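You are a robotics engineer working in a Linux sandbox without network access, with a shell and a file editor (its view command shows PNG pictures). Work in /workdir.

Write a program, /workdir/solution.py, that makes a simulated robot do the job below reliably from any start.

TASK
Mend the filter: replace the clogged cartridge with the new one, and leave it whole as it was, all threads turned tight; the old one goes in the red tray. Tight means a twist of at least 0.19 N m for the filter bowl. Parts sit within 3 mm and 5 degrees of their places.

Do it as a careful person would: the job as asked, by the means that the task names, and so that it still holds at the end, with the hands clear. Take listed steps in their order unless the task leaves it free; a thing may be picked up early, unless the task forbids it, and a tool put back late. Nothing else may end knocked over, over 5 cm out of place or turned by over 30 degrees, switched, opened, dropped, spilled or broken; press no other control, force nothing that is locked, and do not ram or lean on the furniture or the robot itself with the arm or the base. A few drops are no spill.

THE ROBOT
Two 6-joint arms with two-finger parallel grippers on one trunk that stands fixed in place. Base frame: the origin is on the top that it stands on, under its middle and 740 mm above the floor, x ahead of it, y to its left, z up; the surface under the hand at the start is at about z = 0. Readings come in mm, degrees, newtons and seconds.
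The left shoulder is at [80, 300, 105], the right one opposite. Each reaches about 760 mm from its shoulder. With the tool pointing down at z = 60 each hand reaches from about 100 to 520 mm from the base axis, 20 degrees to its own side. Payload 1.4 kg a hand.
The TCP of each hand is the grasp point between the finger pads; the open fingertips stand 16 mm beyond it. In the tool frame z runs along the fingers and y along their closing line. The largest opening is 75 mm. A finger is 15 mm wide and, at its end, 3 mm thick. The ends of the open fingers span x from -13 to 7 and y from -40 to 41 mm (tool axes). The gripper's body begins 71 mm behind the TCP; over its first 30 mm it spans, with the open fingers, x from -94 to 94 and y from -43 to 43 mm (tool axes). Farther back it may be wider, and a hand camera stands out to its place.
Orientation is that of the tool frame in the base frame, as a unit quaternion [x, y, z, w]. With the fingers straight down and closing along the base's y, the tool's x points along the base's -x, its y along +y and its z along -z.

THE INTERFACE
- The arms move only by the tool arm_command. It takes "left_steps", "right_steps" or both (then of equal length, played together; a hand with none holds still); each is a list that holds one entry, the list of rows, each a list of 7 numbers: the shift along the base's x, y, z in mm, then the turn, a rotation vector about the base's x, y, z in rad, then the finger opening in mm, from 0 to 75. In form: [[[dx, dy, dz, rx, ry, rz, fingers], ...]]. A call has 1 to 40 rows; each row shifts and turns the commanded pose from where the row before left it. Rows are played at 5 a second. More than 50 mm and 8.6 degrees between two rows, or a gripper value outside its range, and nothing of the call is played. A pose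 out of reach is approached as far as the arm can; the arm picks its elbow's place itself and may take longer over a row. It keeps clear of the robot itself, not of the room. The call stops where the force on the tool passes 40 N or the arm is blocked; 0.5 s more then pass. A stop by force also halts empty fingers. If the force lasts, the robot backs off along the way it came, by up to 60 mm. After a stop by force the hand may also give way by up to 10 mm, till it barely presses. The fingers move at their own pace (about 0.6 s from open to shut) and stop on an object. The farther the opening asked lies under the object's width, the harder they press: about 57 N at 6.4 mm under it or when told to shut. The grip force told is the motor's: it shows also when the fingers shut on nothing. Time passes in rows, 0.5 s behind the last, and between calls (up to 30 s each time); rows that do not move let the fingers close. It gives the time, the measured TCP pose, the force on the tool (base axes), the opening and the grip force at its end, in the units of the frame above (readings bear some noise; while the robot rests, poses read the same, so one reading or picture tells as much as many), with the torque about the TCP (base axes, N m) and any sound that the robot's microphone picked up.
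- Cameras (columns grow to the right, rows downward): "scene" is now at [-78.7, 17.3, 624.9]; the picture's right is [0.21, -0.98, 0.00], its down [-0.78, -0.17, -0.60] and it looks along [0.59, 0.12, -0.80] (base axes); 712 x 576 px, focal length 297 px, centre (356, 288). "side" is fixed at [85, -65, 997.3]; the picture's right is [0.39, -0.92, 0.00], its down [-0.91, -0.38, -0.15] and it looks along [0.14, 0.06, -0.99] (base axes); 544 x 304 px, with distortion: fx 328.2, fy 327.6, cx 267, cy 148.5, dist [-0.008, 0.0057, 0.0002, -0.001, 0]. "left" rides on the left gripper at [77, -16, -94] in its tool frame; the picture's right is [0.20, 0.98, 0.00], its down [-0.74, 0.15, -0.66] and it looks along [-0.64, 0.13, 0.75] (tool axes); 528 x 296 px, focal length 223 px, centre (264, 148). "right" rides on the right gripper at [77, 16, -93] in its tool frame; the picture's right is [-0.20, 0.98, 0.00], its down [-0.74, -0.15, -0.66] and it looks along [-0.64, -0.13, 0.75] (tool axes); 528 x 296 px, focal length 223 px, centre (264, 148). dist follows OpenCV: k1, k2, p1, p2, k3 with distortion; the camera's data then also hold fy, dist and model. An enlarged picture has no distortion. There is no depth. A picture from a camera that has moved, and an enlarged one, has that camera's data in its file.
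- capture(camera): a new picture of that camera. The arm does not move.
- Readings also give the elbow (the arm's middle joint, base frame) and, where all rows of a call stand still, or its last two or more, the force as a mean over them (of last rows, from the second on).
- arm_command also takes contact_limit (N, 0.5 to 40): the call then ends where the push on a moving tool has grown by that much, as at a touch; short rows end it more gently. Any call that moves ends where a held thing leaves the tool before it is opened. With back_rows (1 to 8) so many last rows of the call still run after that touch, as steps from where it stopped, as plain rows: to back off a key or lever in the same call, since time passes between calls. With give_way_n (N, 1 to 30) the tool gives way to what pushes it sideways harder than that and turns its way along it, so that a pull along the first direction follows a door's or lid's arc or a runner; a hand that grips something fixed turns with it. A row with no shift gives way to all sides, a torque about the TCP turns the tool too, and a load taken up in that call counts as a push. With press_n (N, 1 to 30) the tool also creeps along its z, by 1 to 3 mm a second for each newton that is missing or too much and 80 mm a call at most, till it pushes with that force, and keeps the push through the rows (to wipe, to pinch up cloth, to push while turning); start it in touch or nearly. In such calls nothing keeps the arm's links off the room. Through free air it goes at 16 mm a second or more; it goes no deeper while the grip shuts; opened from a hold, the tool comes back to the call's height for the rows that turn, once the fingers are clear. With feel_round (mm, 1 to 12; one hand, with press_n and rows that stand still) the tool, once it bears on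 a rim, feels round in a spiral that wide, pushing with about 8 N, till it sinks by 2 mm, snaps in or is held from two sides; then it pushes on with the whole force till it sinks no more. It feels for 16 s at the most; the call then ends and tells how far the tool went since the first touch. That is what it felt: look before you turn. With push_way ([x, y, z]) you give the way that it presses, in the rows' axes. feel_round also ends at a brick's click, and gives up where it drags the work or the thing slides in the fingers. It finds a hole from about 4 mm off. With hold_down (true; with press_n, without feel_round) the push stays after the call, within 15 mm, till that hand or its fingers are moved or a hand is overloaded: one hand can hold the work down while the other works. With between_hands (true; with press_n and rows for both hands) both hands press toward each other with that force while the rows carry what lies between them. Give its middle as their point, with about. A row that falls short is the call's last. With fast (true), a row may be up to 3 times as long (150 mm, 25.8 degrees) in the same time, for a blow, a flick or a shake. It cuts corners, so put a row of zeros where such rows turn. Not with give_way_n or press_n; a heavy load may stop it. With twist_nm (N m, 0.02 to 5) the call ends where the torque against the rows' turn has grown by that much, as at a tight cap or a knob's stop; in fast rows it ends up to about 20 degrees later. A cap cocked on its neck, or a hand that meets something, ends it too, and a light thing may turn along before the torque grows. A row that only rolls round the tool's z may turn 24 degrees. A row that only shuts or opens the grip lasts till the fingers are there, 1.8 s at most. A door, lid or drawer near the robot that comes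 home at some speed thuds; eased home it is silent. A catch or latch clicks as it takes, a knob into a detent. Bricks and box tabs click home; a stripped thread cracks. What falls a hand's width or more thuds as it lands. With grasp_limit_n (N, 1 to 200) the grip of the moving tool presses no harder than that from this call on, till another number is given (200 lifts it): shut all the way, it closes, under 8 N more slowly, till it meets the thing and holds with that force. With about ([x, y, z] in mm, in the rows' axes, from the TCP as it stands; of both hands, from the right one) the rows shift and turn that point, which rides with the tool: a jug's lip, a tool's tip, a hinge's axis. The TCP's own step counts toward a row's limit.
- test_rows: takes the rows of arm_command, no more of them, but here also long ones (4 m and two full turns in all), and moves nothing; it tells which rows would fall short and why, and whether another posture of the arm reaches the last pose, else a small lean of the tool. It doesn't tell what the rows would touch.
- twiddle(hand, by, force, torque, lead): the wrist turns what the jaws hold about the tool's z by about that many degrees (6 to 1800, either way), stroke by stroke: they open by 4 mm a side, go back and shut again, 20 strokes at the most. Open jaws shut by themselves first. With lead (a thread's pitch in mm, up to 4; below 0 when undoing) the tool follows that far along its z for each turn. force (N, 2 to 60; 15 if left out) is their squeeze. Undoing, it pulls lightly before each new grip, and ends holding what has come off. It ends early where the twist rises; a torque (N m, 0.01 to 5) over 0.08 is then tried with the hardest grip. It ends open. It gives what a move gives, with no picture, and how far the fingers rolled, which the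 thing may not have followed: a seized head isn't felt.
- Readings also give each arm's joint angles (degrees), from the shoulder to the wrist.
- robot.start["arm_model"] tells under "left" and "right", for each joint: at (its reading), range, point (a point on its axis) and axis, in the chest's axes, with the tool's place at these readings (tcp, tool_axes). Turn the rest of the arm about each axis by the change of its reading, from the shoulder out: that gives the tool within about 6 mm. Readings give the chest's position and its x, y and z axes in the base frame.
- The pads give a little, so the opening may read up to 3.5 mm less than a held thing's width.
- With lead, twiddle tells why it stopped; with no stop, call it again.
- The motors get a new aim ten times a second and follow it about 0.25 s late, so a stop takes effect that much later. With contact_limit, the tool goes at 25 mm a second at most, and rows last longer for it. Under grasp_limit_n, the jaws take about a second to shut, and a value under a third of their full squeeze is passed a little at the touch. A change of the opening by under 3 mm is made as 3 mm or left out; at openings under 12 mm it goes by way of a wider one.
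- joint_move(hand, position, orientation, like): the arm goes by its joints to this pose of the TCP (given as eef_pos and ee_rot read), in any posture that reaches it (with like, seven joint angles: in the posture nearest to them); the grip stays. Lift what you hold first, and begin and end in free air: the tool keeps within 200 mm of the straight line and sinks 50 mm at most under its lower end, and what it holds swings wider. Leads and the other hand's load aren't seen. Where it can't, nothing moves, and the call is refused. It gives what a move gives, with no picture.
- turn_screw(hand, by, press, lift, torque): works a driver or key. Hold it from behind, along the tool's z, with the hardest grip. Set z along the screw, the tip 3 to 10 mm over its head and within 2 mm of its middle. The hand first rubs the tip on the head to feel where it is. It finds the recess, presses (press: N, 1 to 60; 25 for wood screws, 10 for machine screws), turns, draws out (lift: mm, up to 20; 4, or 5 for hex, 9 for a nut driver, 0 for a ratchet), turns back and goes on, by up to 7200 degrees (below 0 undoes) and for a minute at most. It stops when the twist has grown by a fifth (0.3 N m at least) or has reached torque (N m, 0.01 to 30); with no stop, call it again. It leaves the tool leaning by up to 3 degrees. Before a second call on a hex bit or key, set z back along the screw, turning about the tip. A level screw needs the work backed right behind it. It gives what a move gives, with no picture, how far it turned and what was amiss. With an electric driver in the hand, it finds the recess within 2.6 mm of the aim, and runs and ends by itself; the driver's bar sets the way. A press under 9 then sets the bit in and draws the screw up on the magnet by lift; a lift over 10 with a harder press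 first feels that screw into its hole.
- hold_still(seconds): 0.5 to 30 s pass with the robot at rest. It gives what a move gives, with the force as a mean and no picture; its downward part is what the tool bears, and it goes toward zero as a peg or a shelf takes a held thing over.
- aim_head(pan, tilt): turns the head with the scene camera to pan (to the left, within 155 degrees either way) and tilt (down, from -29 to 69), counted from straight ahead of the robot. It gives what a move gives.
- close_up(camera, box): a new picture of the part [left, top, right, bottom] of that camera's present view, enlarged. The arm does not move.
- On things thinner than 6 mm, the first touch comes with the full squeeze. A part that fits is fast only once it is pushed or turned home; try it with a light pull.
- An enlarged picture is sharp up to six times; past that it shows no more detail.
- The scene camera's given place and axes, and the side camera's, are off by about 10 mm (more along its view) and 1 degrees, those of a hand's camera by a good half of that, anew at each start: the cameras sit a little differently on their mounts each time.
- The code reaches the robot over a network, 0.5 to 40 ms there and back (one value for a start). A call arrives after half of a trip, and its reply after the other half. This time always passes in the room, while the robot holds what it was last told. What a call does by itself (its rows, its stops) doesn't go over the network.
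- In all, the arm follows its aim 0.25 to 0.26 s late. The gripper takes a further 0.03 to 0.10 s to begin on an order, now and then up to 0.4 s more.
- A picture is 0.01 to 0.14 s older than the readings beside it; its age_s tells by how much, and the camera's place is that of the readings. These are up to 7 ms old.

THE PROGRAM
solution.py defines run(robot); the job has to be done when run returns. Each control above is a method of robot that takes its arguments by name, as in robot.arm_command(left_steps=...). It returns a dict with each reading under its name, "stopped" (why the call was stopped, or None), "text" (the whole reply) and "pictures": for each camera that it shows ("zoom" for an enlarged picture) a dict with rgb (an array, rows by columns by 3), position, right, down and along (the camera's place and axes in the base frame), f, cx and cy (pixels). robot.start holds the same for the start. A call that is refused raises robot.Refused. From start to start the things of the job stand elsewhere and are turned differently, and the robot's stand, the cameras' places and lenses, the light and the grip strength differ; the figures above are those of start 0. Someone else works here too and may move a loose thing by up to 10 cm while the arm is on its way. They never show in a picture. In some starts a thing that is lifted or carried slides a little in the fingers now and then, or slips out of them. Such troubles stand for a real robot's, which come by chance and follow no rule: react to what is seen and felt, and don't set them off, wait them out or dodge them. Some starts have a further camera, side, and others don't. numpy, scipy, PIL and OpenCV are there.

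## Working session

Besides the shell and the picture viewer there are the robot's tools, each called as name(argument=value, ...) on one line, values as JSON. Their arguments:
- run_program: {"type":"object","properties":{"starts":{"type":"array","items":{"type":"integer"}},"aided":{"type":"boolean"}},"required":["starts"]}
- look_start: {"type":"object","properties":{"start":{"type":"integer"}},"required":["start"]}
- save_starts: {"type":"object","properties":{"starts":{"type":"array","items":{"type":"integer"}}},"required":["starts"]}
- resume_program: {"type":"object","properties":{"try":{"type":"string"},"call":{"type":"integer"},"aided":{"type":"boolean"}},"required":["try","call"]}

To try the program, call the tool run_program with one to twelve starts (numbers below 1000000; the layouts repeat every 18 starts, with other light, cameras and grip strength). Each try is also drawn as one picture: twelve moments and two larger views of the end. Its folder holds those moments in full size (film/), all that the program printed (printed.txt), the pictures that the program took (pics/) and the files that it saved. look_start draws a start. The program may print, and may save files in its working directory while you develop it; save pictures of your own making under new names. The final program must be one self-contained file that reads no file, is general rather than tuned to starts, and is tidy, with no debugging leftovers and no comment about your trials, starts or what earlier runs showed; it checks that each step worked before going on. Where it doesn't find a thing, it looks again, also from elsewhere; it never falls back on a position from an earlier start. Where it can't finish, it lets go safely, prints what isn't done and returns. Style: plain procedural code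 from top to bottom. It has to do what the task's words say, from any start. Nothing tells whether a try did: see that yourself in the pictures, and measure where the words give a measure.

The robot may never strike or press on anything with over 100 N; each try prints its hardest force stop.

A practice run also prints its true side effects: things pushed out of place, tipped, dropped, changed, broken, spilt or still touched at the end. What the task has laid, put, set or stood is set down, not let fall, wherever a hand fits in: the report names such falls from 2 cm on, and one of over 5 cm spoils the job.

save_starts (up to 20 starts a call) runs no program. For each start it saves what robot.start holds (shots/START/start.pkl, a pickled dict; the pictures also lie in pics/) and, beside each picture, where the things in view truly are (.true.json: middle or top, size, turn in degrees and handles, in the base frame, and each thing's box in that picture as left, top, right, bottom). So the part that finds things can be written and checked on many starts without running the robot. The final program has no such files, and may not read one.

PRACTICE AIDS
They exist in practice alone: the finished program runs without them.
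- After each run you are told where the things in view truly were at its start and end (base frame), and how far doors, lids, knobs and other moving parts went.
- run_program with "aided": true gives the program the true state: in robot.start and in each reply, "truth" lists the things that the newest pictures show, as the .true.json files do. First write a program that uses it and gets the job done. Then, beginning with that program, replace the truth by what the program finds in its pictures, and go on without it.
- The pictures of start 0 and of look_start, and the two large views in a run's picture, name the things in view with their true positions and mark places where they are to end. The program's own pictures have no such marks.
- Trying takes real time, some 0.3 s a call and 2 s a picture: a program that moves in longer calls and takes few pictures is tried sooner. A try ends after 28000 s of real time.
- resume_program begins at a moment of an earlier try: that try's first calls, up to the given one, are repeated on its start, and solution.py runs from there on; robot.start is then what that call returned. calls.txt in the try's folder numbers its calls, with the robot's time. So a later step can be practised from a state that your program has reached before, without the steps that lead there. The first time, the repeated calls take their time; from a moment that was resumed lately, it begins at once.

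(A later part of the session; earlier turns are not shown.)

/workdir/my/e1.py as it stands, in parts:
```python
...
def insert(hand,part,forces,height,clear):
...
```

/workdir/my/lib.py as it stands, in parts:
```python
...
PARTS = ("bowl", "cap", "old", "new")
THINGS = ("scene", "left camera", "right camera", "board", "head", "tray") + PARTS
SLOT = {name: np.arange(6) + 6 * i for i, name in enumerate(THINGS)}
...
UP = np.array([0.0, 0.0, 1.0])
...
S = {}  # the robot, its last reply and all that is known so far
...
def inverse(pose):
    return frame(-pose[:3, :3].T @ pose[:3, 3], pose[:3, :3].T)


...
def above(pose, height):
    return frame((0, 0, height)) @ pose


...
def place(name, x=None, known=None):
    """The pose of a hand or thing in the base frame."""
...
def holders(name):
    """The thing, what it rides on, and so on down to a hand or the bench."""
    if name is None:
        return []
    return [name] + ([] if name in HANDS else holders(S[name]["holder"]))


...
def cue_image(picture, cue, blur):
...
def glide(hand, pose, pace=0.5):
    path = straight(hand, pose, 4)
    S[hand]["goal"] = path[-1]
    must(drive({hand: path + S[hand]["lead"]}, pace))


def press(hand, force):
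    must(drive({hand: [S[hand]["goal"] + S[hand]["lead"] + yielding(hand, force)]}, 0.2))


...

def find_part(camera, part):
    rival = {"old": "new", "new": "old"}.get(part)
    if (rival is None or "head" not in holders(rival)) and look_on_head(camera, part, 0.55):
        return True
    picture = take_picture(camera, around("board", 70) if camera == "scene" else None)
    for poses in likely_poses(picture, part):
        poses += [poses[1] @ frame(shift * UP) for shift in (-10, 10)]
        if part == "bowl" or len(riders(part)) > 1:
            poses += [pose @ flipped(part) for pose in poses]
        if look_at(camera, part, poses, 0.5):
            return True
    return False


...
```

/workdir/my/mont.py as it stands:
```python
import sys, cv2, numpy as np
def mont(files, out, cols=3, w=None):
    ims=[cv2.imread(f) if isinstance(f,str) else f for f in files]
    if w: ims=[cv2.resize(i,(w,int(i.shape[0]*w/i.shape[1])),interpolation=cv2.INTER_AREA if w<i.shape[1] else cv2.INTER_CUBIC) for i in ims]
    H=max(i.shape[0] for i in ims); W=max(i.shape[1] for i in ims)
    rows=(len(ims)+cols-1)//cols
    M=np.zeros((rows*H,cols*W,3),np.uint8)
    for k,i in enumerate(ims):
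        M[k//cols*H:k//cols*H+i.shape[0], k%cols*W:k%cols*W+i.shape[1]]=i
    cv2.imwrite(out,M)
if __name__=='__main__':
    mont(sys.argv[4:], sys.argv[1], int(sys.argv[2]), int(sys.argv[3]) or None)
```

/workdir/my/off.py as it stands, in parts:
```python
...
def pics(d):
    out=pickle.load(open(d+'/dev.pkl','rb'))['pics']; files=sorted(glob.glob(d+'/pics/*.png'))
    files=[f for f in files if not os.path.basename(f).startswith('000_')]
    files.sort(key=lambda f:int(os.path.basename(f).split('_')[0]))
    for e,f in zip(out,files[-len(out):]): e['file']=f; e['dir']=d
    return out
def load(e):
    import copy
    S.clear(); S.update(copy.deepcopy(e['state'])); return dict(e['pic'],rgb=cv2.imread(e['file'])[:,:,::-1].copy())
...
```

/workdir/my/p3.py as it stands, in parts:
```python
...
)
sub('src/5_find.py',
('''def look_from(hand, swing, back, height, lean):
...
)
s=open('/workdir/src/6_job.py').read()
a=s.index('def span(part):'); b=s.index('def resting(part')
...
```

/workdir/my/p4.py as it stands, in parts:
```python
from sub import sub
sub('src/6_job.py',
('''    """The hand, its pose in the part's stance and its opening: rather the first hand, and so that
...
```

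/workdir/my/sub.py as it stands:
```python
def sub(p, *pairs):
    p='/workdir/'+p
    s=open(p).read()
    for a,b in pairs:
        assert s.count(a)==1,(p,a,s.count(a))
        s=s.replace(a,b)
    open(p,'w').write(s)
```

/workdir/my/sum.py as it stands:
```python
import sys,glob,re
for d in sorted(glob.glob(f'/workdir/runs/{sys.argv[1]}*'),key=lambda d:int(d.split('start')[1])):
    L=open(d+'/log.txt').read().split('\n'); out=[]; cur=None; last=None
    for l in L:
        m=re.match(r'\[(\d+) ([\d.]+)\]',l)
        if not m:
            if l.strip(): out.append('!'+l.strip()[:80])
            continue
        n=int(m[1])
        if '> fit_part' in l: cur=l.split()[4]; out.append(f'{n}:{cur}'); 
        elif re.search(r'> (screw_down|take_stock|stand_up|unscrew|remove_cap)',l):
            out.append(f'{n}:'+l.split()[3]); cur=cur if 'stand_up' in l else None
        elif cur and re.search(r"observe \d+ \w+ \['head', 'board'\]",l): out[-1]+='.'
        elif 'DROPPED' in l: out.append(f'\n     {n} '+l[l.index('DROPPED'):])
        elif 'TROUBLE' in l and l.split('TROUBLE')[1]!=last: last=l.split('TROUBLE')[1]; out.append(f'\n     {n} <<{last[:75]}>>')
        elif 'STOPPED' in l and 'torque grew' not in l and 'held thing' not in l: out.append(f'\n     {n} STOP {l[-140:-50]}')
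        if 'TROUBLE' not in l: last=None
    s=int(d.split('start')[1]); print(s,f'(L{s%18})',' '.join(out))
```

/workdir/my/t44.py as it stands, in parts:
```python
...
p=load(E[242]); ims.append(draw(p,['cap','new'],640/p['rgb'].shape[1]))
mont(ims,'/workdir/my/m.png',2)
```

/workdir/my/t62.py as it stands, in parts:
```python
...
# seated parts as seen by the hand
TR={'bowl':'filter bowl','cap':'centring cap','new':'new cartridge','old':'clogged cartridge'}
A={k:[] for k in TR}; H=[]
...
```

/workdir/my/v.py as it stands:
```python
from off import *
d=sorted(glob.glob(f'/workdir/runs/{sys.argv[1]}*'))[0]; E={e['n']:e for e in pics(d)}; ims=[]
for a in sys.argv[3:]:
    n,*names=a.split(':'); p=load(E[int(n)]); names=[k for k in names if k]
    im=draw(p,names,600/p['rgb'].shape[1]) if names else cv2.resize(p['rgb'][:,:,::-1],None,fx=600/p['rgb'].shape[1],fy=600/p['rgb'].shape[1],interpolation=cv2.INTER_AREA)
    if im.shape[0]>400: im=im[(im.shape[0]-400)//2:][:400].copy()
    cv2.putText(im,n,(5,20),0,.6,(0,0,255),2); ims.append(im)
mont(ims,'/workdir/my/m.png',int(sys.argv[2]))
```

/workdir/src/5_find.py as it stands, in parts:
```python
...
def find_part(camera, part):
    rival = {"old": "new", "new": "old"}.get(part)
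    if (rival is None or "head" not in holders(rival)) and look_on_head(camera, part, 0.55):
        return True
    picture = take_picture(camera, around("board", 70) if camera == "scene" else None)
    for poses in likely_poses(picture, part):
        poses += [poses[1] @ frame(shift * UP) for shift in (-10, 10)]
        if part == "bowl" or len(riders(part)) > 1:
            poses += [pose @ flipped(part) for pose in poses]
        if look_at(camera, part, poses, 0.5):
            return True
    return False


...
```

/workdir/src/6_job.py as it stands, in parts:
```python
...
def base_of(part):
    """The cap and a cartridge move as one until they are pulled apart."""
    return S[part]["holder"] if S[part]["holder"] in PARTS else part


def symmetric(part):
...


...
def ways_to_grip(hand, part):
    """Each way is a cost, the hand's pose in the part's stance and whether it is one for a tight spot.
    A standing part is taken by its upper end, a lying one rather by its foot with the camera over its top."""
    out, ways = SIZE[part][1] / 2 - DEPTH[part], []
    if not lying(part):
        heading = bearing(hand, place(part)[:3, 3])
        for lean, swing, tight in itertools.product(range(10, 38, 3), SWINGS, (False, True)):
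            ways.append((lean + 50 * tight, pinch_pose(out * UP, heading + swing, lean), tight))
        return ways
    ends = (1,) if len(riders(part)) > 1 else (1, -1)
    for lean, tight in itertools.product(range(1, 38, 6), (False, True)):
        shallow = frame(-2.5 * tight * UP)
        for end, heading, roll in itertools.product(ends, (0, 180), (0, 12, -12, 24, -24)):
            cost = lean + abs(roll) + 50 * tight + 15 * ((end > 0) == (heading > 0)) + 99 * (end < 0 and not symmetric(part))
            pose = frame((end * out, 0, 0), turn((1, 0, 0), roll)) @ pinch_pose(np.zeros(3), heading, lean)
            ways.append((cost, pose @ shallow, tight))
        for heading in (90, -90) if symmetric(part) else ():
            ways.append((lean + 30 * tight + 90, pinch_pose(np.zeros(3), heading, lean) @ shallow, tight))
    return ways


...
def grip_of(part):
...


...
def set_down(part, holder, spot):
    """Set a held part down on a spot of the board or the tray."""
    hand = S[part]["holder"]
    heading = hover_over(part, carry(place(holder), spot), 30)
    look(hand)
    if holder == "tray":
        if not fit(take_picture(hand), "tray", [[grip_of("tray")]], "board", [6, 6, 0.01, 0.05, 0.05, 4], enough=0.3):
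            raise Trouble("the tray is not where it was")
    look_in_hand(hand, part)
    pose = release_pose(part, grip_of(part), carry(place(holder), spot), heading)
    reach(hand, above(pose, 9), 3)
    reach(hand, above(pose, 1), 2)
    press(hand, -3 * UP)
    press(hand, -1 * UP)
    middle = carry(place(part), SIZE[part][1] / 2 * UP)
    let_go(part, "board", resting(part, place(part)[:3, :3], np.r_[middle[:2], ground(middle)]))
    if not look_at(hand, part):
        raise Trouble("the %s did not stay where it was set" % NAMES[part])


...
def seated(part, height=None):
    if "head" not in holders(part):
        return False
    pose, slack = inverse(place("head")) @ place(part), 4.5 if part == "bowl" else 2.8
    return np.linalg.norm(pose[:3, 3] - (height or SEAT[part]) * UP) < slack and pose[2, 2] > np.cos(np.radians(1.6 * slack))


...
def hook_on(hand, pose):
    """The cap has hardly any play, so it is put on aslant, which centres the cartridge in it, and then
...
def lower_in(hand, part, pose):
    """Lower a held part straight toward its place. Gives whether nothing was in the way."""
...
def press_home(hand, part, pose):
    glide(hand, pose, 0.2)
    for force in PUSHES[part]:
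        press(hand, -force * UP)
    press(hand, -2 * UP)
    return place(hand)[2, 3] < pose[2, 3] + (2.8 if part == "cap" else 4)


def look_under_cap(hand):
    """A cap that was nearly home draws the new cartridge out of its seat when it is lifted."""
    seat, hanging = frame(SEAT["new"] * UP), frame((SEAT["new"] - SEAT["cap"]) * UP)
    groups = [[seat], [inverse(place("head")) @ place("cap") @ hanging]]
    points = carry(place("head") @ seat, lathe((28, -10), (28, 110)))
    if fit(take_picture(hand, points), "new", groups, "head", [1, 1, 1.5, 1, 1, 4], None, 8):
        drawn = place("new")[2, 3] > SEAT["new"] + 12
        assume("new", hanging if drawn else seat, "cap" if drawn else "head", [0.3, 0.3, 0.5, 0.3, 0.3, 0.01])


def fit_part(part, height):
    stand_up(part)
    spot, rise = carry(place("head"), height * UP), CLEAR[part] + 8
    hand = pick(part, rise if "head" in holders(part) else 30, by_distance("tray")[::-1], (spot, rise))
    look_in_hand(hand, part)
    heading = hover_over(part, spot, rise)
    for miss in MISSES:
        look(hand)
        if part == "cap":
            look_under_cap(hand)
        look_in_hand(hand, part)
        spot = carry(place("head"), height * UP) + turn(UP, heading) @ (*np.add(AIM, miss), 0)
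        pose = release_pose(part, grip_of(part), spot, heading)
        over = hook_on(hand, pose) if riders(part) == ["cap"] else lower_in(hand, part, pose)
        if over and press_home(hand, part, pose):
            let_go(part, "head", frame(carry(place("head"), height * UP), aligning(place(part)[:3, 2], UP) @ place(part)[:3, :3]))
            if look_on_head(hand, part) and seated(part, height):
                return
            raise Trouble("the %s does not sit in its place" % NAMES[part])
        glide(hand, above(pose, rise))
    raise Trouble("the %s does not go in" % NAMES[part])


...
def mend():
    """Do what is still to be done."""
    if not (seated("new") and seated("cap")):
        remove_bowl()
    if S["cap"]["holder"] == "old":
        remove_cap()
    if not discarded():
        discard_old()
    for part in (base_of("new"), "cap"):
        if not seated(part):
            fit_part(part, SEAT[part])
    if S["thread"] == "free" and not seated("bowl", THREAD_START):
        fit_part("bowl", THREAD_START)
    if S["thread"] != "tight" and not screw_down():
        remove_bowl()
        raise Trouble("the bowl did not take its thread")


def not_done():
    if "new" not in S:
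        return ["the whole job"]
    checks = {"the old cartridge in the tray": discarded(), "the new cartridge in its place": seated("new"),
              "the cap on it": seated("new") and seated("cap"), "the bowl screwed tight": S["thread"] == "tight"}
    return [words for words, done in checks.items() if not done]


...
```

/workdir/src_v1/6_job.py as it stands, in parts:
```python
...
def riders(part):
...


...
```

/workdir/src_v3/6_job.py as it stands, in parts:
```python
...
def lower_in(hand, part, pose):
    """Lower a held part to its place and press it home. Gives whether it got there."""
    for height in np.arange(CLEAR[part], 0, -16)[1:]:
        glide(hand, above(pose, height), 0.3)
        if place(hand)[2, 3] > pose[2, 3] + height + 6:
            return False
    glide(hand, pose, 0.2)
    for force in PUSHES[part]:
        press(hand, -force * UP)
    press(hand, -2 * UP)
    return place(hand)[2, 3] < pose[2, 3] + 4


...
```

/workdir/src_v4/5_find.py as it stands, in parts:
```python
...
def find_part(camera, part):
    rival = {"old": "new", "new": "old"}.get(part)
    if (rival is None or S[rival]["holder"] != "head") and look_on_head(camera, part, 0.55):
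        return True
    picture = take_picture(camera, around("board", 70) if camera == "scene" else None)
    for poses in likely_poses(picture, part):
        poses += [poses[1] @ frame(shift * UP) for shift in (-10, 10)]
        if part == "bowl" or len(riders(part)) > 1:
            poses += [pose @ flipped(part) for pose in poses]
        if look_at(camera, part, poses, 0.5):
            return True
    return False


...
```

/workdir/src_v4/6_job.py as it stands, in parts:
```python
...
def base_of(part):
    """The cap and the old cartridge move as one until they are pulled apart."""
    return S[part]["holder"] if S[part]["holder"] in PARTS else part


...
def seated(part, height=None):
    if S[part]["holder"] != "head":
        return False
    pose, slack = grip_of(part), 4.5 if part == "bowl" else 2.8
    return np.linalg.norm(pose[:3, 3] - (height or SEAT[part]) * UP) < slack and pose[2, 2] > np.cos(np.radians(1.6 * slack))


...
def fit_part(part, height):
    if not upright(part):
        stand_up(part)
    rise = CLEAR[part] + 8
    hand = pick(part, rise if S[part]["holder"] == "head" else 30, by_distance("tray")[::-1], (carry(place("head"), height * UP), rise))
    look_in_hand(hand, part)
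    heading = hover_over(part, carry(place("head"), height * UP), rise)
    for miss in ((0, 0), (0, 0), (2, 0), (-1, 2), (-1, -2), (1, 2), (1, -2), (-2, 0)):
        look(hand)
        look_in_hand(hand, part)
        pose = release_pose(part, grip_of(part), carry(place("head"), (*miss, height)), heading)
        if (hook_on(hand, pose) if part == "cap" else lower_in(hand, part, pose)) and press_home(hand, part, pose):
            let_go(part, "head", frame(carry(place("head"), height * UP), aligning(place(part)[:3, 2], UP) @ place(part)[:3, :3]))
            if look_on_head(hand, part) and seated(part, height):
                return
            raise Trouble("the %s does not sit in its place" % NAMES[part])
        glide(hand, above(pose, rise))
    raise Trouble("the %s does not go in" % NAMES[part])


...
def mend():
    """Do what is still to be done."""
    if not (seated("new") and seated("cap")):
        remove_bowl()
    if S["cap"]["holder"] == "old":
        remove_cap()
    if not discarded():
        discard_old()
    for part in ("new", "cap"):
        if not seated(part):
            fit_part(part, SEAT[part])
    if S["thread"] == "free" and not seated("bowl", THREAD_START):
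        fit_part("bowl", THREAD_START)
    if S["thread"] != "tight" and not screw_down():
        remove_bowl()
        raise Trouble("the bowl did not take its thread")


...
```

```bash
cd /workdir; python3 my/sum.py 035 | awk '!/was not found|is out of reach|not where it was/ || c++<0' | cut -c1-200; cat > my/t65.py <<'EOF'
from off import *
ims=[]
for s in (109,206,207):
    P=pics(f'/workdir/runs/035_start{s}')
    n0=int([l for l in open(f'/workdir/runs/035_start{s}/log.txt') if 'DROPPED' in l][0][1:].split()[0])
    P=[e for e in P if e['n']>n0]
    a=[e for e in P if e['stack'][-1]=='find_part' and e['pic']['camera']=='scene'][0]
    b=[e for e in P if e['stack'][-1]=='find_part' and e['pic']['camera']=='left camera'][0]
    for e in (a,b):
        im=load(e)['rgb'][:,:,::-1]; im=cv2.resize(im,None,fx=700/im.shape[1],fy=700/im.shape[1]); im=im[(im.shape[0]-392)//2:][:392].copy(); cv2.putText(im,f"{s} {e['n']}",(5,20),0,.6,(0,0,255),2); ims.append(im)
    print(s,a['truth'].get('clogged cartridge'))
mont(ims,'/workdir/my/m.png',2)
EOF
cd my; python3 t65.py
```

```text
108 (L0) 27:unscrew 131:remove_cap 197:new 197:stand_up.... 232:cap 232:stand_up... 275:bowl 275:stand_up. 
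     287 DROPPED ['bowl'] carry 7 share 0.19 
     288 << the held thing left the tool (practice)>> 288:take_stock 303:bowl 303:stand_up......... 
     415 << the bowl does not go in>> 415:take_stock 440:bowl 440:stand_up. 
109 (L1) 27:unscrew 131:remove_cap 
     166 DROPPED ['old'] carry 3 share 0.39 
     167 << the held thing left the tool (practice)>> 167:take_stock 
200 (L2) 27:unscrew 120:remove_cap 186:new 186:stand_up... 216:cap 216:stand_up... 249:bowl 249:stand_up. 
     261 DROPPED ['bowl'] carry 7 share 0.43 
     262 << the held thing left the tool (practice)>> 262:take_stock 276:bowl 276:stand_up... 307:screw_down 374:take_stock
201 (L3) 29:unscrew 122:remove_cap 187:new 187:stand_up. 
     220 DROPPED ['new'] carry 6 share 0.37 
     221 << the held thing left the tool (practice)>> 221:take_stock 233:new 233:stand_up...... 302:cap 302:stand_up.. 
     331 << the cap did not stay where it was set>> 331:take_stock 341:cap 341:stand_up... 
     382 << the cap does not sit in its place>> 382:take_stock 393:bowl 393:stand_up... 
     422 << the bowl does not sit in its place>> 422:take_stock 432:bowl 432:stand_up... 464:screw_down 530:take_stock
202 (L4) 27:unscrew 116:remove_cap 176:new 176:stand_up... 203:cap 203:stand_up. 
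     215 DROPPED ['cap'] carry 6 share 0.18 
     216 << the held thing left the tool (practice)>> 216:take_stock 232:cap 232:stand_up.. 
     260 << the cap did not stay where it was set>> 260:take_stock 270:cap 270:stand_up... 312:bowl 312:stand_up... 341:screw_down 404:take_stock
203 (L5) 27:unscrew 129:remove_cap 193:new 193:stand_up... 225:cap 225:stand_up. 
     241 DROPPED ['cap'] carry 6 share 0.29 
     242 << the held thing left the tool (practice)>> 242:take_stock 258:cap 258:stand_up.... 306:bowl 306:stand_up... 338:screw_down 402:take_stock
204 (L6) 27:unscrew 
     112 DROPPED ['bowl'] carry 1 share 0.28 
     113 << the held thing left the tool (practice)>> 113:take_stock 127:remove_cap 187:new 187:stand_up... 216:cap 216:stand_up.. 
     247 << the cap did not stay where it was set>> 247:take_stock 257:cap 257:stand_up... 298:bowl 298:stand_up...... 373:screw_down 440:take_stock
205 (L7) 27:unscrew 120:remove_cap 
     133 DROPPED ['cap', 'old'] carry 2 share 0.19 
     134 << the held thing left the tool (practice)>> 134:take_stock 155:remove_cap 
     291 << something is in the way>> 291:take_stock 305:new 305:stand_up... 331:cap 331:stand_up.... 381:bowl 381:stand_up... 411:screw_down 475:take_stock
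206 (L8) 27:unscrew 127:remove_cap 
     142 DROPPED ['cap', 'old'] carry 2 share 0.73 
     143 << the held thing left the tool (practice)>> 143:take_stock 168:remove_cap 
207 (L9) 27:unscrew 119:remove_cap 
     135 DROPPED ['cap', 'old'] carry 2 share 0.16 
     136 << the held thing left the tool (practice)>> 136:take_stock 
109 {'name': 'clogged cartridge', 'centre': [350.0, 106.0, 33.0], 'size': [32.0, 32.0, 70.0], 'yaw': 147.0, 'tilt': 100, 'foot_top_z': [8.0, 59.0]}
206 {'name': 'clogged cartridge', 'centre': [259.0, 61.0, 43.0], 'size': [32.0, 32.0, 70.0], 'yaw': -179.0, 'tilt': 60, 'foot_top_z': [11.0, 76.0]}
207 {'name': 'clogged cartridge', 'centre': [309.0, 45.0, 35.0], 'size': [32.0, 32.0, 70.0], 'yaw': -2.0, 'tilt': 95, 'foot_top_z': [9.0, 60.0]}
```

View /workdir/my/m.png

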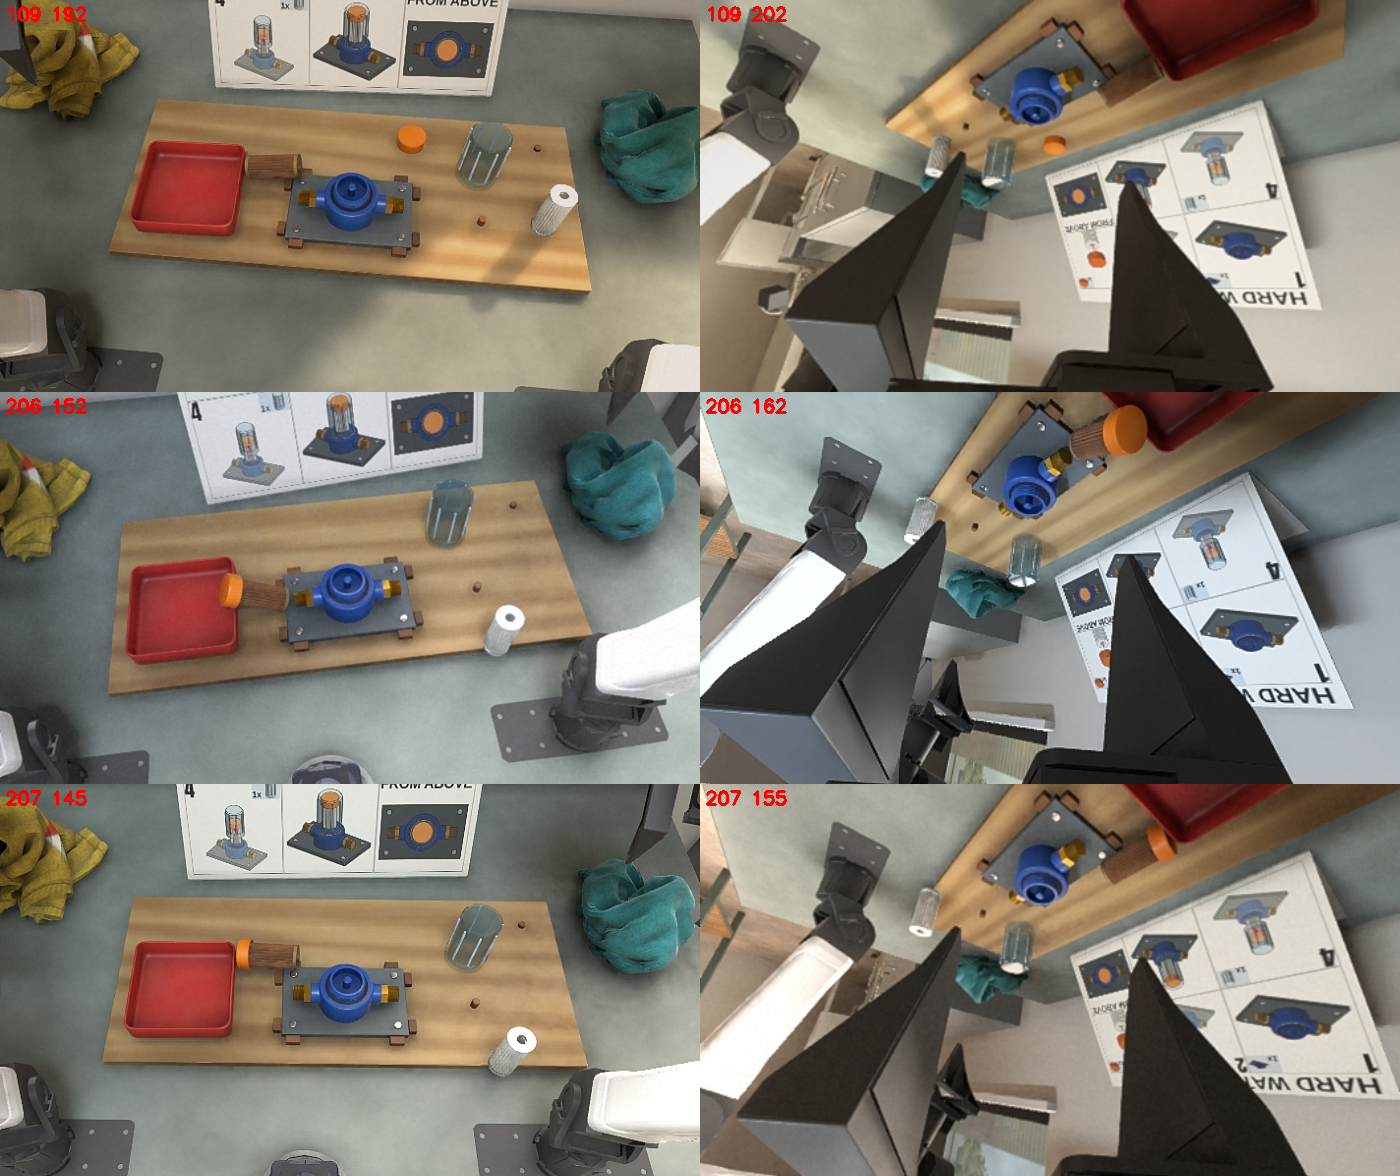

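```bash
cd /workdir; w(){ echo "== $1"; awk -F'[][ ]' -v a=$2 -v b=$3 '$2>=a && $2<=b' runs/035_start$1/log.txt | grep -v "> rest" | sed -E 's/ T \[[^]]*\]//; s/\[[-0-9. ]*\] \[[-0-9. ]*\] (cap|new|bowl|old):/\1:/; s/  +/ /g' | cut -c1-170 | uniq; }; w 202 244 260; w 201 374 382; w 201 413 422
```

```text
== 202
[245 321.9] observe 245 right ['head', 'board'] share 0.98 [ 1. 0.1 -0.2] [ 0.1 -0.1 -0.2]
[246 321.9] observe 246 right ['new'] share 0.46 new: est [ 1.3 0.7 92.8] tilt 0.5 ERR [2.3 1.7 1.8] true tilt 0
[246 321.9] observe 246 right ['new'] share 0.62 new: est [ 0.1 -1.1 114.1] tilt 0.6 ERR [ 1.1 -0.1 23.1] true tilt 0
[247 321.9] observe 247 right ['cap', 'new'] share 0.93 cap: est [ 0.7 -0.9 149.9] tilt 0.9 ERR [ 0.7 -0.9 -0.1] true tilt 1 new: est [ 0.2 -1.1 114.9] tilt 0.9 ERR [ 1.2
[247 321.9] observe 247 right ['cap', 'new'] share 0.95 cap: est [ 0.7 -0.9 150. ] tilt 1.2 ERR [ 0.7 -0.9 0. ] true tilt 1 new: est [ 0.1 -1.3 115. ] tilt 1.2 ERR [ 1.1 
[247 321.9] TROUBLE a pose is out of reach
[247 321.9] > take_stock
[248 323.7] > park cap
[248 323.7] > set_down cap board
[250 326.1] observe 250 right ['head', 'board'] share 1.00 [-0.2 0.6 0.1] [ 0. -0.1 0.1]
[251 326.1] observe 251 right ['cap', 'new'] share 0.53 cap: est [123.2 -89.3 114.5] tilt 1.6 ERR [ 0.2 -0.3 -0.5] true tilt 1 new: est [124.1 -88.7 79.5] tilt 1.7 ERR [1
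[251 326.1] observe 251 right ['cap', 'new'] share 0.53 cap: est [124.3 -89.1 113.4] tilt 4.1 ERR [ 1.3 -0.1 -1.6] true tilt 1 new: est [126.5 -87.8 78.4] tilt 4.1 ERR [1
[252 327.5] reach(1) right at [ 369.2 -131.1 104.2] off [-0.2 0.1 0.8] [0.1 0.1 0.3] F [-0.6, -0.9, -1.3] w 39.0 54.7 q [27. 22. 83. 69. 90. -5.]
[254 329.0] reach(2) right at [ 369. -130. 93.9] off [-0.4 1.2 -1.4] [-0. 0. 0.] F [3.3, 1.2, 1.4] w 39.0 54.8 q [28. 22. 85. 67. 91. -4.]
[255 329.9] press(1) right at [ 368.5 -131. 88.3] off [-0.9 0.2 -7.1] [-0.3 0.9 0. ] F [0.5, -0.7, 0.1] w 39.0 54.7 q [27. 23. 85. 67. 90. -5.]
[256 330.7] press(1) right at [ 367.9 -132.2 89.3] off [-1.5 -1. -6.1] [-0.3 1. -0.1] F [2.9, 1.2, -0.1] w 39.0 55.5 q [27. 22. 85. 67. 90. -5.]
[257 331.8] set_fingers(1) right at [ 368.4 -131.4 89.4] off [-1. -0.2 -5.9] [-0.3 0.6 0. ] F [0.1, -0.5, 0.0] w 66.0 0.1 q [27. 22. 85. 67. 91. -5.]
[259 333.0] observe 259 right ['head', 'board'] share 1.00 [-0.1 -0.3 0.5] [ 0.1 -0. -0.1]
[260 333.0] observe 260 right ['cap', 'new'] share 0.07 cap: est [122.3 -91.2 82. ] tilt 0.0 ERR [-2.7 -2.2 62. ] true tilt 0 new: est [122.2 -91.1 47. ] tilt 0.1 ERR [12
[260 333.0] TROUBLE the cap did not stay where it was set
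[260 333.0] > take_stock
== 201
[374 476.9] press(1) right at [301.4 -0.1 138.8] off [ 0.7 -0.1 0.9] [ 0. -0.3 -0.3] F [-0.6, 0.2, 11.9] w 39.0 50.6 q [50. 10. 91. 54. 90. 3.]
[375 478.3] press(1) right at [301.4 -0.9 137.9] off [ 0.7 -0.9 -0. ] [-0.2 -0.3 -0.2] F [-0.5, -1.6, 15.2] w 39.0 50.8 q [50. 10. 92. 54. 90. 3.]
[376 479.6] press(1) right at [300.4 -2.6 136.2] off [-0.3 -2.6 -1.6] [-0.8 0.1 -0.3] F [-0.4, -1.7, 20.1] w 39.0 50.8 q [50. 11. 92. 55. 90. 3.]
[377 481.0] press(1) right at [300.2 -4.5 130.7] off [-0.5 -4.4 -7.2] [-1.2 0.6 -0.4] F [-0.8, -2.4, 22.6] w 39.0 51.1 q [50. 11. 92. 54. 90. 3.]
[378 484.7] press(1) right at [301.6 0.6 139.5] off [0.9 0.6 1.6] [ 0.3 -0. -0.3] F [2.0, 2.9, 3.6] w 39.0 51.3 q [50. 10. 91. 54. 90. 3.]
[379 485.9] set_fingers(1) right at [301.1 -0.3 138.3] off [ 0.4 -0.3 0.5] [ 0.1 0.1 -0.3] F [0.2, 0.7, 0.1] w 65.8 0.1 q [50. 10. 91. 54. 90. 3.]
[381 487.0] observe 381 right ['head', 'board'] share 0.99 [0.4 0.7 0.8] [ 0.1 -0.2 0. ]
[382 487.0] observe 382 right ['cap'] share 0.43 cap: est [ 0.4 -0.3 128.4] tilt 0.1 ERR [-0.6 -1.3 0.4] true tilt 8
[382 487.0] observe 382 right ['cap'] share 0.46 cap: est [ 0.4 0.1 131. ] tilt 0.2 ERR [-0.6 -0.9 3. ] true tilt 8
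[382 487.0] observe 382 right ['cap'] share 0.44 cap: est [ 0.3 -0. 131.3] tilt 0.2 ERR [-0.7 -1. 3.3] true tilt 8
[382 487.0] TROUBLE the cap does not sit in its place
[382 487.0] > take_stock
== 201
[416 525.2] press(1) right at [301.7 0.2 136. ] off [ 0.5 -0.8 0.3] [-0.1 -0. -0.3] F [-1.0, -1.8, 2.9] w 55.1 29.9 q [50. 12. 89. 57. 90. 3.]
[417 526.1] press(1) right at [301.4 0.4 135.8] off [ 0.2 -0.6 0.1] [-0.2 -0.1 -0. ] F [-0.3, -0.5, 4.9] w 55.1 29.5 q [50. 12. 89. 57. 90. 3.]
[418 527.1] press(1) right at [300.8 0.9 136. ] off [-0.4 -0.1 0.3] [-0. -0. 0.] F [-0.1, 0.0, -0.1] w 55.1 29.9 q [50. 12. 89. 57. 90. 3.]
[419 528.2] set_fingers(1) right at [300.1 -0.7 132.7] off [-1.1 -1.6 -3. ] [-0.3 0.2 0. ] F [0.0, 0.6, 0.7] w 74.9 0.0 q [50. 12. 90. 56. 90. 3.]
[421 529.5] observe 421 right ['head', 'board'] share 0.97 [0.1 0.4 0.4] [ 0. -0.1 0.1]
[422 529.5] observe 422 right ['bowl'] share 0.82 bowl: est [ -7.7 -1.5 104.5] tilt 5.2 ERR [ 2.3 2.5 -3.5] true tilt 5
[422 529.5] observe 422 right ['bowl'] share 0.83 bowl: est [ -7.8 -1.7 104.8] tilt 5.2 ERR [ 2.2 2.3 -3.2] true tilt 5
[422 529.5] observe 422 right ['bowl'] share 0.85 bowl: est [ -7.9 -1.9 105.1] tilt 5.2 ERR [ 2.1 2.1 -2.9] true tilt 5
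[422 529.5] TROUBLE the bowl does not sit in its place
[422 529.5] > take_stock
```

```bash
cd /workdir; cat > my/w.sh <<'EOF'
#!/bin/bash
# w.sh RUN a b [grep]
awk -F'[][ ]' -v a=$2 -v b=$3 '$2>=a && $2<=b' /workdir/runs/$1/log.txt | grep -v "> rest" | sed -E 's/ T \[[^]]*\]//; s/\[[-0-9. ]*\] \[[-0-9. ]*\] (cap|new|bowl|old):/\1:/; s/  +/ /g; s/^\[([0-9]+) [0-9.]+\]/\1/; s/ q \[.*//' | grep -E "${4:-.}" | cut -c1-${5:-150} | uniq
EOF
chmod +x my/w.sh; my/w.sh 035_start108 310 345 | grep -v "'head', 'board'"; echo; my/w.sh 035_start108 345 415 "observe.*bowl" | awk 'NR%2==0'; echo; my/w.sh 035_start205 268 292 | tail -16
```

```text
310 reach(1) right at [ 331.3 -157.4 85.1] off [0. 0.2 0.8] [ 0.2 -0.4 0.2] F [1.2, 0.4, 0.5] w 74.5 0.0
311 reach(1) right at [ 331.5 -157.9 81.2] off [ 0.3 -0.4 0.9] [ 0.2 -0.4 0.1] F [-0.7, 0.0, 0.3] w 74.5 0.0
312 set_fingers(1) right at [ 330.8 -157.5 79.5] off [-0.4 0. -0.8] [-0. 0.1 0.1] F [0.9, -0.3, 0.1] w 55.1 26.3
314 observe 314 right ['bowl'] share 0.78 bowl: est [ 87. -160. 77.7] tilt 2.9 ERR [-0. 1. -1.3] true tilt 1
317 observe 317 right ['bowl'] share 0.72 bowl: est [ -1.2 -4.2 184.5] tilt 1.9 ERR [-0.2 -1.2 1.5] true tilt 2
322 reach(5) right at [241.5 -1.8 204.2] off [-0.6 1. 0.3] [ 0.2 -0. -0. ] F [-0.8, -1.3, -1.8] w 55.1 25.9
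326 observe 326 right ['bowl'] share 0.71 bowl: est [ 0.4 0.4 188.2] tilt 0.2 ERR [ 0.4 -1.6 2.2] true tilt 4
326 observe 326 right ['bowl'] share 0.71 bowl: est [ 0.3 0.3 187.9] tilt 0.9 ERR [ 0.3 -1.7 1.9] true tilt 4
329 reach(3) right at [242. -2.6 204.8] off [-0.2 -0. 0.7] [-0.1 -0.1 0.1] F [-0.4, 0.0, -0.3] w 55.1 26.2
335 press(1) right at [241.5 -2.5 137.9] off [-0.8 0. 5.8] [ 0.2 -0.1 -0.1] F [1.5, -0.3, 6.9] w 55.1 25.7
336 press(1) right at [241.4 -3. 137.2] off [-0.9 -0.5 5.1] [ 0.4 -0.2 0.2] F [0.2, 0.0, 6.9] w 55.1 25.8
337 press(1) right at [241.2 -2.6 137.6] off [-1.1 0. 5.4] [ 0.4 -0.3 0.1] F [0.1, 1.6, 5.8] w 55.1 25.1
340 observe 340 right ['bowl'] share 0.71 bowl: est [ -0.2 -1.5 185.5] tilt 0.9 ERR [-0.2 -1.5 1.5] true tilt 3
340 observe 340 right ['bowl'] share 0.69 bowl: est [ -0.2 -1.5 185.1] tilt 0.2 ERR [-0.2 -1.5 1.1] true tilt 3
344 reach(4) right at [241.6 -4.4 204.6] off [ 0.5 -0.1 0.7] [ 0. -0. 0.] F [-0.4, 0.0, -0.3] w 55.1 25.9

355 observe 355 right ['bowl'] share 0.70 bowl: est [ -1. -3.9 188.7] tilt 0.7 ERR [ 0. -1.9 1.7] true tilt 4
371 observe 371 right ['bowl'] share 0.64 bowl: est [ 1.5 -1.4 186.9] tilt 0.1 ERR [-0.5 -1.4 1.9] true tilt 3
383 observe 383 right ['bowl'] share 0.67 bowl: est [ -2. -1.2 188. ] tilt 0.5 ERR [ 0. -1.2 2. ] true tilt 3
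396 observe 396 right ['bowl'] share 0.67 bowl: est [ 1.4 -3.3 187.6] tilt 0.5 ERR [ 0.4 -1.3 1.6] true tilt 3
408 observe 408 right ['bowl'] share 0.66 bowl: est [ -2.1 -2. 187.3] tilt 0.4 ERR [-0.1 -2. 1.3] true tilt 3

273 reach(1) right at [370. -37.4 42.7] off [-0.4 2.2 1.6] [ 0.4 -0.4 0.2] F [-3.0, -2.4, 0.0] w 38.0 53.9
275 reach(2) right at [370.6 -39. 33.1] off [ 0.2 0.6 -0. ] [-0. -0. -0.] F [0.2, -0.3, 0.1] w 38.0 54.4
276 press(1) right at [370.5 -38.8 31.8] off [ 0.1 0.8 -1.2] [-0. -0.1 -0. ] F [-1.1, -0.4, 1.8] w 38.0 53.4
277 press(1) right at [370.1 -38.5 32.3] off [-0.3 1.1 -0.8] [-0. -0. 0.1] F [0.0, -1.1, 0.2] w 38.0 53.7
278 set_fingers(1) right at [370.1 -38.7 31.9] off [-0.3 0.9 -1.2] [-0. -0. 0.1] F [-0.8, 0.1, 1.0] w 65.9 0.1
280 observe 280 right ['head', 'board'] share 0.97 [-0.2 -0. -0.1] [-0.1 -0. 0. ]
281 observe 281 right ['cap'] share 1.00 cap: est [125.1 -89.4 19.9] tilt 0.1 ERR [ 0.1 -2.4 -0.1] true tilt 0
281 > fit_part new 56
281 > stand_up new
281 > pick new 30
282 set_fingers(1) right at [369.3 -40.4 55.7] off [-0.6 -0.6 -6.5] [-0.5 0.4 0.1] F [-0.3, -0.4, -0.4] w 58.0 0.1
284 observe 284 right ['head', 'board'] share 0.92 [ 1.2 1.6 -0.8] [ 0. -0. 0.3]
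285 observe 285 right ['new'] share 0.67 new: est [ -3.8 -256.2 46.7] tilt 0.1 ERR [ 0.2 -0.2 -0.3] true tilt 0
290 reach(5) right at [ 245.3 -206.9 109.9] off [1.9 1.6 3.3] [ 0.6 -0.8 0.2] F [-2.6, 1.6, 11.1] w 57.8 0.0
291 TROUBLE something is in the way
291 > take_stock
```

```bash
cd /workdir; awk -F'[][ ]' '$2>=285 && $2<=291 || $2>=305 && $2<=316' runs/035_start205/log.txt | grep -E "reach|TEXT|set_fing" | cut -c1-220; cd my; python3 v.py 035_start108 3 314:bowl 317:bowl 326 >/dev/null; python3 - <<'EOF'
import cv2,glob
a=cv2.imread('/workdir/my/m.png'); print(a.shape)
import sys; sys.path.insert(0,'/workdir/my')
from off import *
E={e['n']:e for e in pics('/workdir/runs/035_start205')}
ims=[cv2.resize(load(E[n])['rgb'][:,:,::-1],(600,336)) for n in (284,285)]+[np.zeros((336,600,3),np.uint8)]
b=np.hstack(ims); cv2.imwrite('/workdir/my/m.png',np.vstack([a[:,:1800],b[:,:a.shape[1]]]))
EOF
```

```text
[290 341.5]    reach(5) right at [ 245.3 -206.9  109.9] off [1.9 1.6 3.3] [ 0.6 -0.8  0.2] F [-2.6, 1.6, 11.1] T [-0.08, -0.25, 0.04] w 57.8 0.0 q [ 29. -15. 120.  68.  80. -57.]
[306 361.2]    set_fingers(1) right at [ 283.5 -357.2  239.5] off [ 1.2  2.4 -0.5] [0.2 0.2 0.4] F [-0.2, 0.3, 0.1] T [-0.03, 0.03, 0.05] w 58.0 0.1 q [-16. -16.  92.  78.  88.  -1.]
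[310 364.2]    reach(1) right at [ 242.3 -205.6  108.2] off [0.1 1.5 1.8] [ 0.5 -0.6  0.1] F [-0.5, -0.9, 0.0] T [0.01, -0.01, -0.02] w 58.0 0.0 q [ 27. -20. 124.  62.  98.  39.]
[312 366.0]    reach(2) right at [ 243.1 -206.8   75. ] off [ 1.   0.3 -0.5] [-0.1  0.1  0.1] F [-0.2, 0.4, 0.6] T [-0.02, -0.02, 0.01] w 58.0 0.0 q [ 27. -18. 130.  55.  98.  39.]
[314 367.4]    reach(2) right at [ 241.9 -207.3   70.7] off [-0.2 -0.1 -0.7] [-0.1  0.3  0.2] F [0.7, 0.1, 0.3] T [0.0, 0.05, 0.08] w 58.0 0.0 q [ 27. -18. 131.  54.  98.  39.]
[315 369.9]    set_fingers(1) right at [ 241.3 -208.2   69.5] off [-0.8 -1.  -1.9] [-0.2  0.3 -0.1] F [0.1, 0.2, -0.3] T [0.02, 0.0, 0.01] w 31.1 20.9 q [ 27. -18. 131.  54.  98.  39.]
(336, 1800, 3)
```

View /workdir/my/m.png

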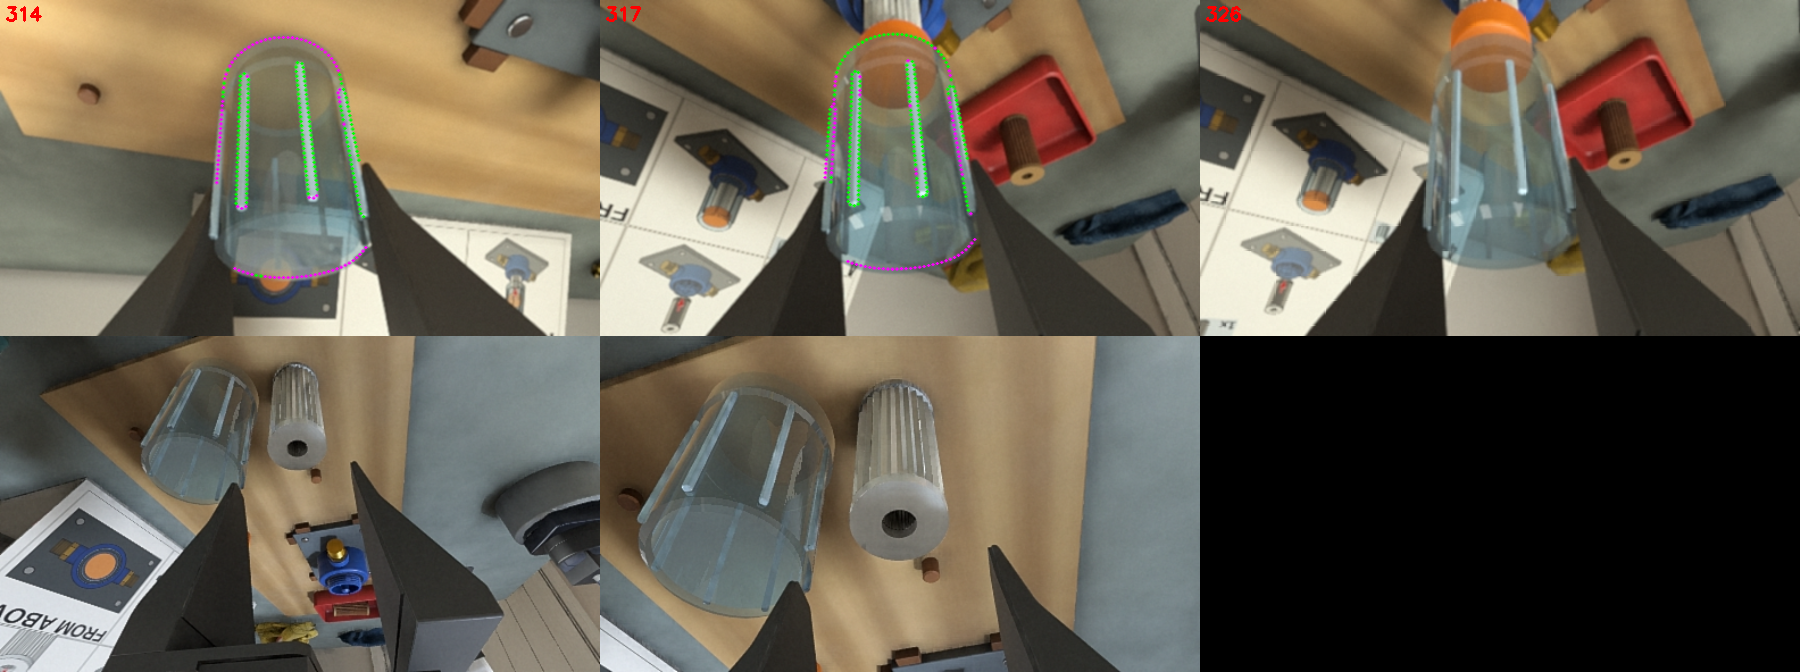

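```bash
cd /workdir; cat > my/p5.py <<'EOF'
from sub import sub
s=open('/workdir/src/6_job.py').read()
a=s.index('def look_under_cap'); b=s.index('def fit_part')
open('/workdir/src/6_job.py','w').write(s[:a]+s[b:])
sub('src/6_job.py',
('''        if part == "cap":
            look_under_cap(hand)
''',''),
('''        over = hook_on(hand, pose) if riders(part) == ["cap"] else lower_in(hand, part, pose)
        if over and press_home(hand, part, pose):
''','''        if (hook_on(hand, pose) if part == "cap" else lower_in(hand, part, pose)) and press_home(hand, part, pose):
'''),
('rise if "head" in holders(part) else 30','rise if S[part]["holder"] == "head" else 30'),
('for part in (base_of("new"), "cap"):','for part in ("new", "cap"):'),
('''    if "head" not in holders(part):
        return False
    pose, slack = inverse(place("head")) @ place(part), 4.5 if part == "bowl" else 2.8
''','''    if S[part]["holder"] != "head":
        return False
    pose, slack = grip_of(part), 2.8 if part == "new" else 4.5
'''),
('seated("new") and seated("cap"), ','seated("cap"), '),
('''pose[2, 3] + (2.8 if part == "cap" else 4)''','''pose[2, 3] + 4'''),
('''    """The cap and a cartridge move as one until they are pulled apart."""''','''    """The cap and the old cartridge move as one until they are pulled apart."""'''),
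('''    press(hand, -3 * UP)
    press(hand, -1 * UP)
    middle''','''    for depth in range(0, 70, 6):
        press(hand, -3.5 * UP)
        if place(hand)[2, 3] > pose[2, 3] - depth - 4.5:
            break
        glide(hand, above(pose, -depth - 6))
    press(hand, -1 * UP)
    middle'''),
('''    ends = (1,) if len(riders(part)) > 1 else (1, -1)
''','''    ends = (1, 0) if len(riders(part)) > 1 else (1, 0, -1)
'''),
('''            cost = lean + abs(roll) + 50 * tight + 15 * ((end > 0) == (heading > 0)) + 99 * (end < 0 and not symmetric(part))
''','''            awkward = end == 0 or end < 0 and not symmetric(part)
            cost = lean + abs(roll) + 50 * tight + 99 * awkward + 15 * ((end >= 0) == (heading > 0))
'''),
)
sub('src/5_find.py',('''"head" not in holders(rival))''','''S[rival]["holder"] != "head")'''))
EOF
PYTHONPATH=my python3 my/p5.py; python3 my/build.py -; grep -n '"the cap on it"' src/6_job.py; for r in 109:192:200 206:152:160 207:145:153; do IFS=: read s a b <<< $r; echo == $s; my/w.sh 035_start$s $a $b "observe.*old" 200 | sed -E 's/cap: est.*//' | awk '{k=$1; if(!(k in m)||$(NF>0?0:0)){}; for(i=1;i<=NF;i++) if($i=="share") v=$(i+1); if(!(k in m)||v>m[k]){m[k]=v; L[k]=$0}} END{for(k in L) print L[k]}' | sort -n; done
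```

```text
645:              "the cap on it": seated("cap"), "the bowl screwed tight": S["thread"] == "tight"}
== 109
193 observe 193 scene ['old'] share 0.32 old: est [-80.3 260.2 28. ] tilt 90.0 ERR [-130.3 154.2 -5. ] true tilt 100
194 observe 194 scene ['old'] share 0.27 old: est [-80.3 200.2 28. ] tilt 90.0 ERR [-130.3 94.2 -5. ] true tilt 100
195 observe 195 scene ['old'] share 0.21 old: est [-203.9 285.3 16. ] tilt 90.0 ERR [-253.9 179.3 -17. ] true tilt 100
196 observe 196 scene ['old'] share 0.15 old: est [111.1 260. 28. ] tilt 90.0 ERR [ 61.1 154. -5. ] true tilt 100
197 observe 197 scene ['old'] share 0.18 old: est [-178.6 -326.8 16. ] tilt 90.0 ERR [-228.6 -432.8 -17. ] true tilt 100
198 observe 198 scene ['old'] share 0.21 old: est [147.2 409.7 16. ] tilt 90.0 ERR [ 97.2 303.7 -17. ] true tilt 100
== 206
153 observe 153 scene ['old', 'cap'] share 0.24 old: est [ -81. -245. 28.] tilt 90.0 ERR [ -89. -356. -15.] true tilt 60 
154 observe 154 scene ['old', 'cap'] share 0.11 old: est [-56. 282.6 28. ] tilt 90.0 ERR [-64. 171.6 -15. ] true tilt 60 
155 observe 155 scene ['old', 'cap'] share 0.28 old: est [144.3 259.8 28. ] tilt 90.0 ERR [136.3 148.8 -15. ] true tilt 60 
156 observe 156 scene ['old', 'cap'] share 0.07 old: est [-130.7 330. 35. ] tilt 180.0 ERR [-138.7 219. -8. ] true tilt 60 
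157 observe 157 scene ['old', 'cap'] share 0.20 old: est [ 94.3 254.9 28. ] tilt 90.0 ERR [ 86.3 143.9 -15. ] true tilt 60 
158 observe 158 scene ['old', 'cap'] share 0.24 old: est [134.1 -10.2 28. ] tilt 90.0 ERR [ 126.1 -121.2 -15. ] true tilt 60 
== 207
146 observe 146 scene ['old', 'cap'] share 0.28 old: est [-80.6 245.4 28. ] tilt 90.0 ERR [-138.6 150.4 -7. ] true tilt 95 
147 observe 147 scene ['old', 'cap'] share 0.27 old: est [ -81.1 -249.6 28. ] tilt 90.0 ERR [-139.1 -344.6 -7. ] true tilt 95 
148 observe 148 scene ['old', 'cap'] share 0.16 old: est [129.4 275.3 28. ] tilt 90.0 ERR [ 71.4 180.3 -7. ] true tilt 95 
149 observe 149 scene ['old', 'cap'] share 0.13 old: est [-185.6 325.6 16. ] tilt 90.0 ERR [-243.6 230.6 -19. ] true tilt 95 
150 observe 150 scene ['old', 'cap'] share 0.12 old: est [-205.9 -322. 16. ] tilt 90.0 ERR [-263.9 -417. -19. ] true tilt 95 
151 observe 151 scene ['old', 'cap'] share 0.13 old: est [109.7 217.5 28. ] tilt 90.0 ERR [ 51.7 122.5 -7. ] true tilt 95 
```

```bash
cd /workdir/my; cat > t66.py <<'EOF'
from off import *
def feats(rgb):
    r,g,b=np.moveaxis(rgb.astype(np.float32),-1,0); t=r+g+b+30
    return dict(warm=(r-b)/t,red=(r-g)/t,hue=(r-2*g+b)/t,light=np.log(t),ratio=(r-g)/(np.abs(r-b)+8))
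ims=[]
for s,n in (('035_start109',192),('035_start206',152),('035_start207',145)):
    E={e['n']:e for e in pics('/workdir/runs/'+s)}; p=load(E[n]); rgb=cv2.GaussianBlur(p['rgb'].astype(np.float32),(0,0),1.2)[130:480]
    F=feats(rgb)
    g=lambda v,a,b: cv2.cvtColor((np.clip((v-a)/(b-a),0,1)*255).astype(np.uint8),cv2.COLOR_GRAY2BGR)
    ims+=[g(cue_image(p,'brown',1.2)[130:480],-.7,-.3),g(F['hue'],-.1,.15),g(F['light'],4.5,6.5)]
ims=[cv2.resize(i,None,fx=.8,fy=.8) for i in ims]
mont(ims,'/workdir/my/m.png',3)
EOF
python3 t66.py
```

```text
(no output)
```

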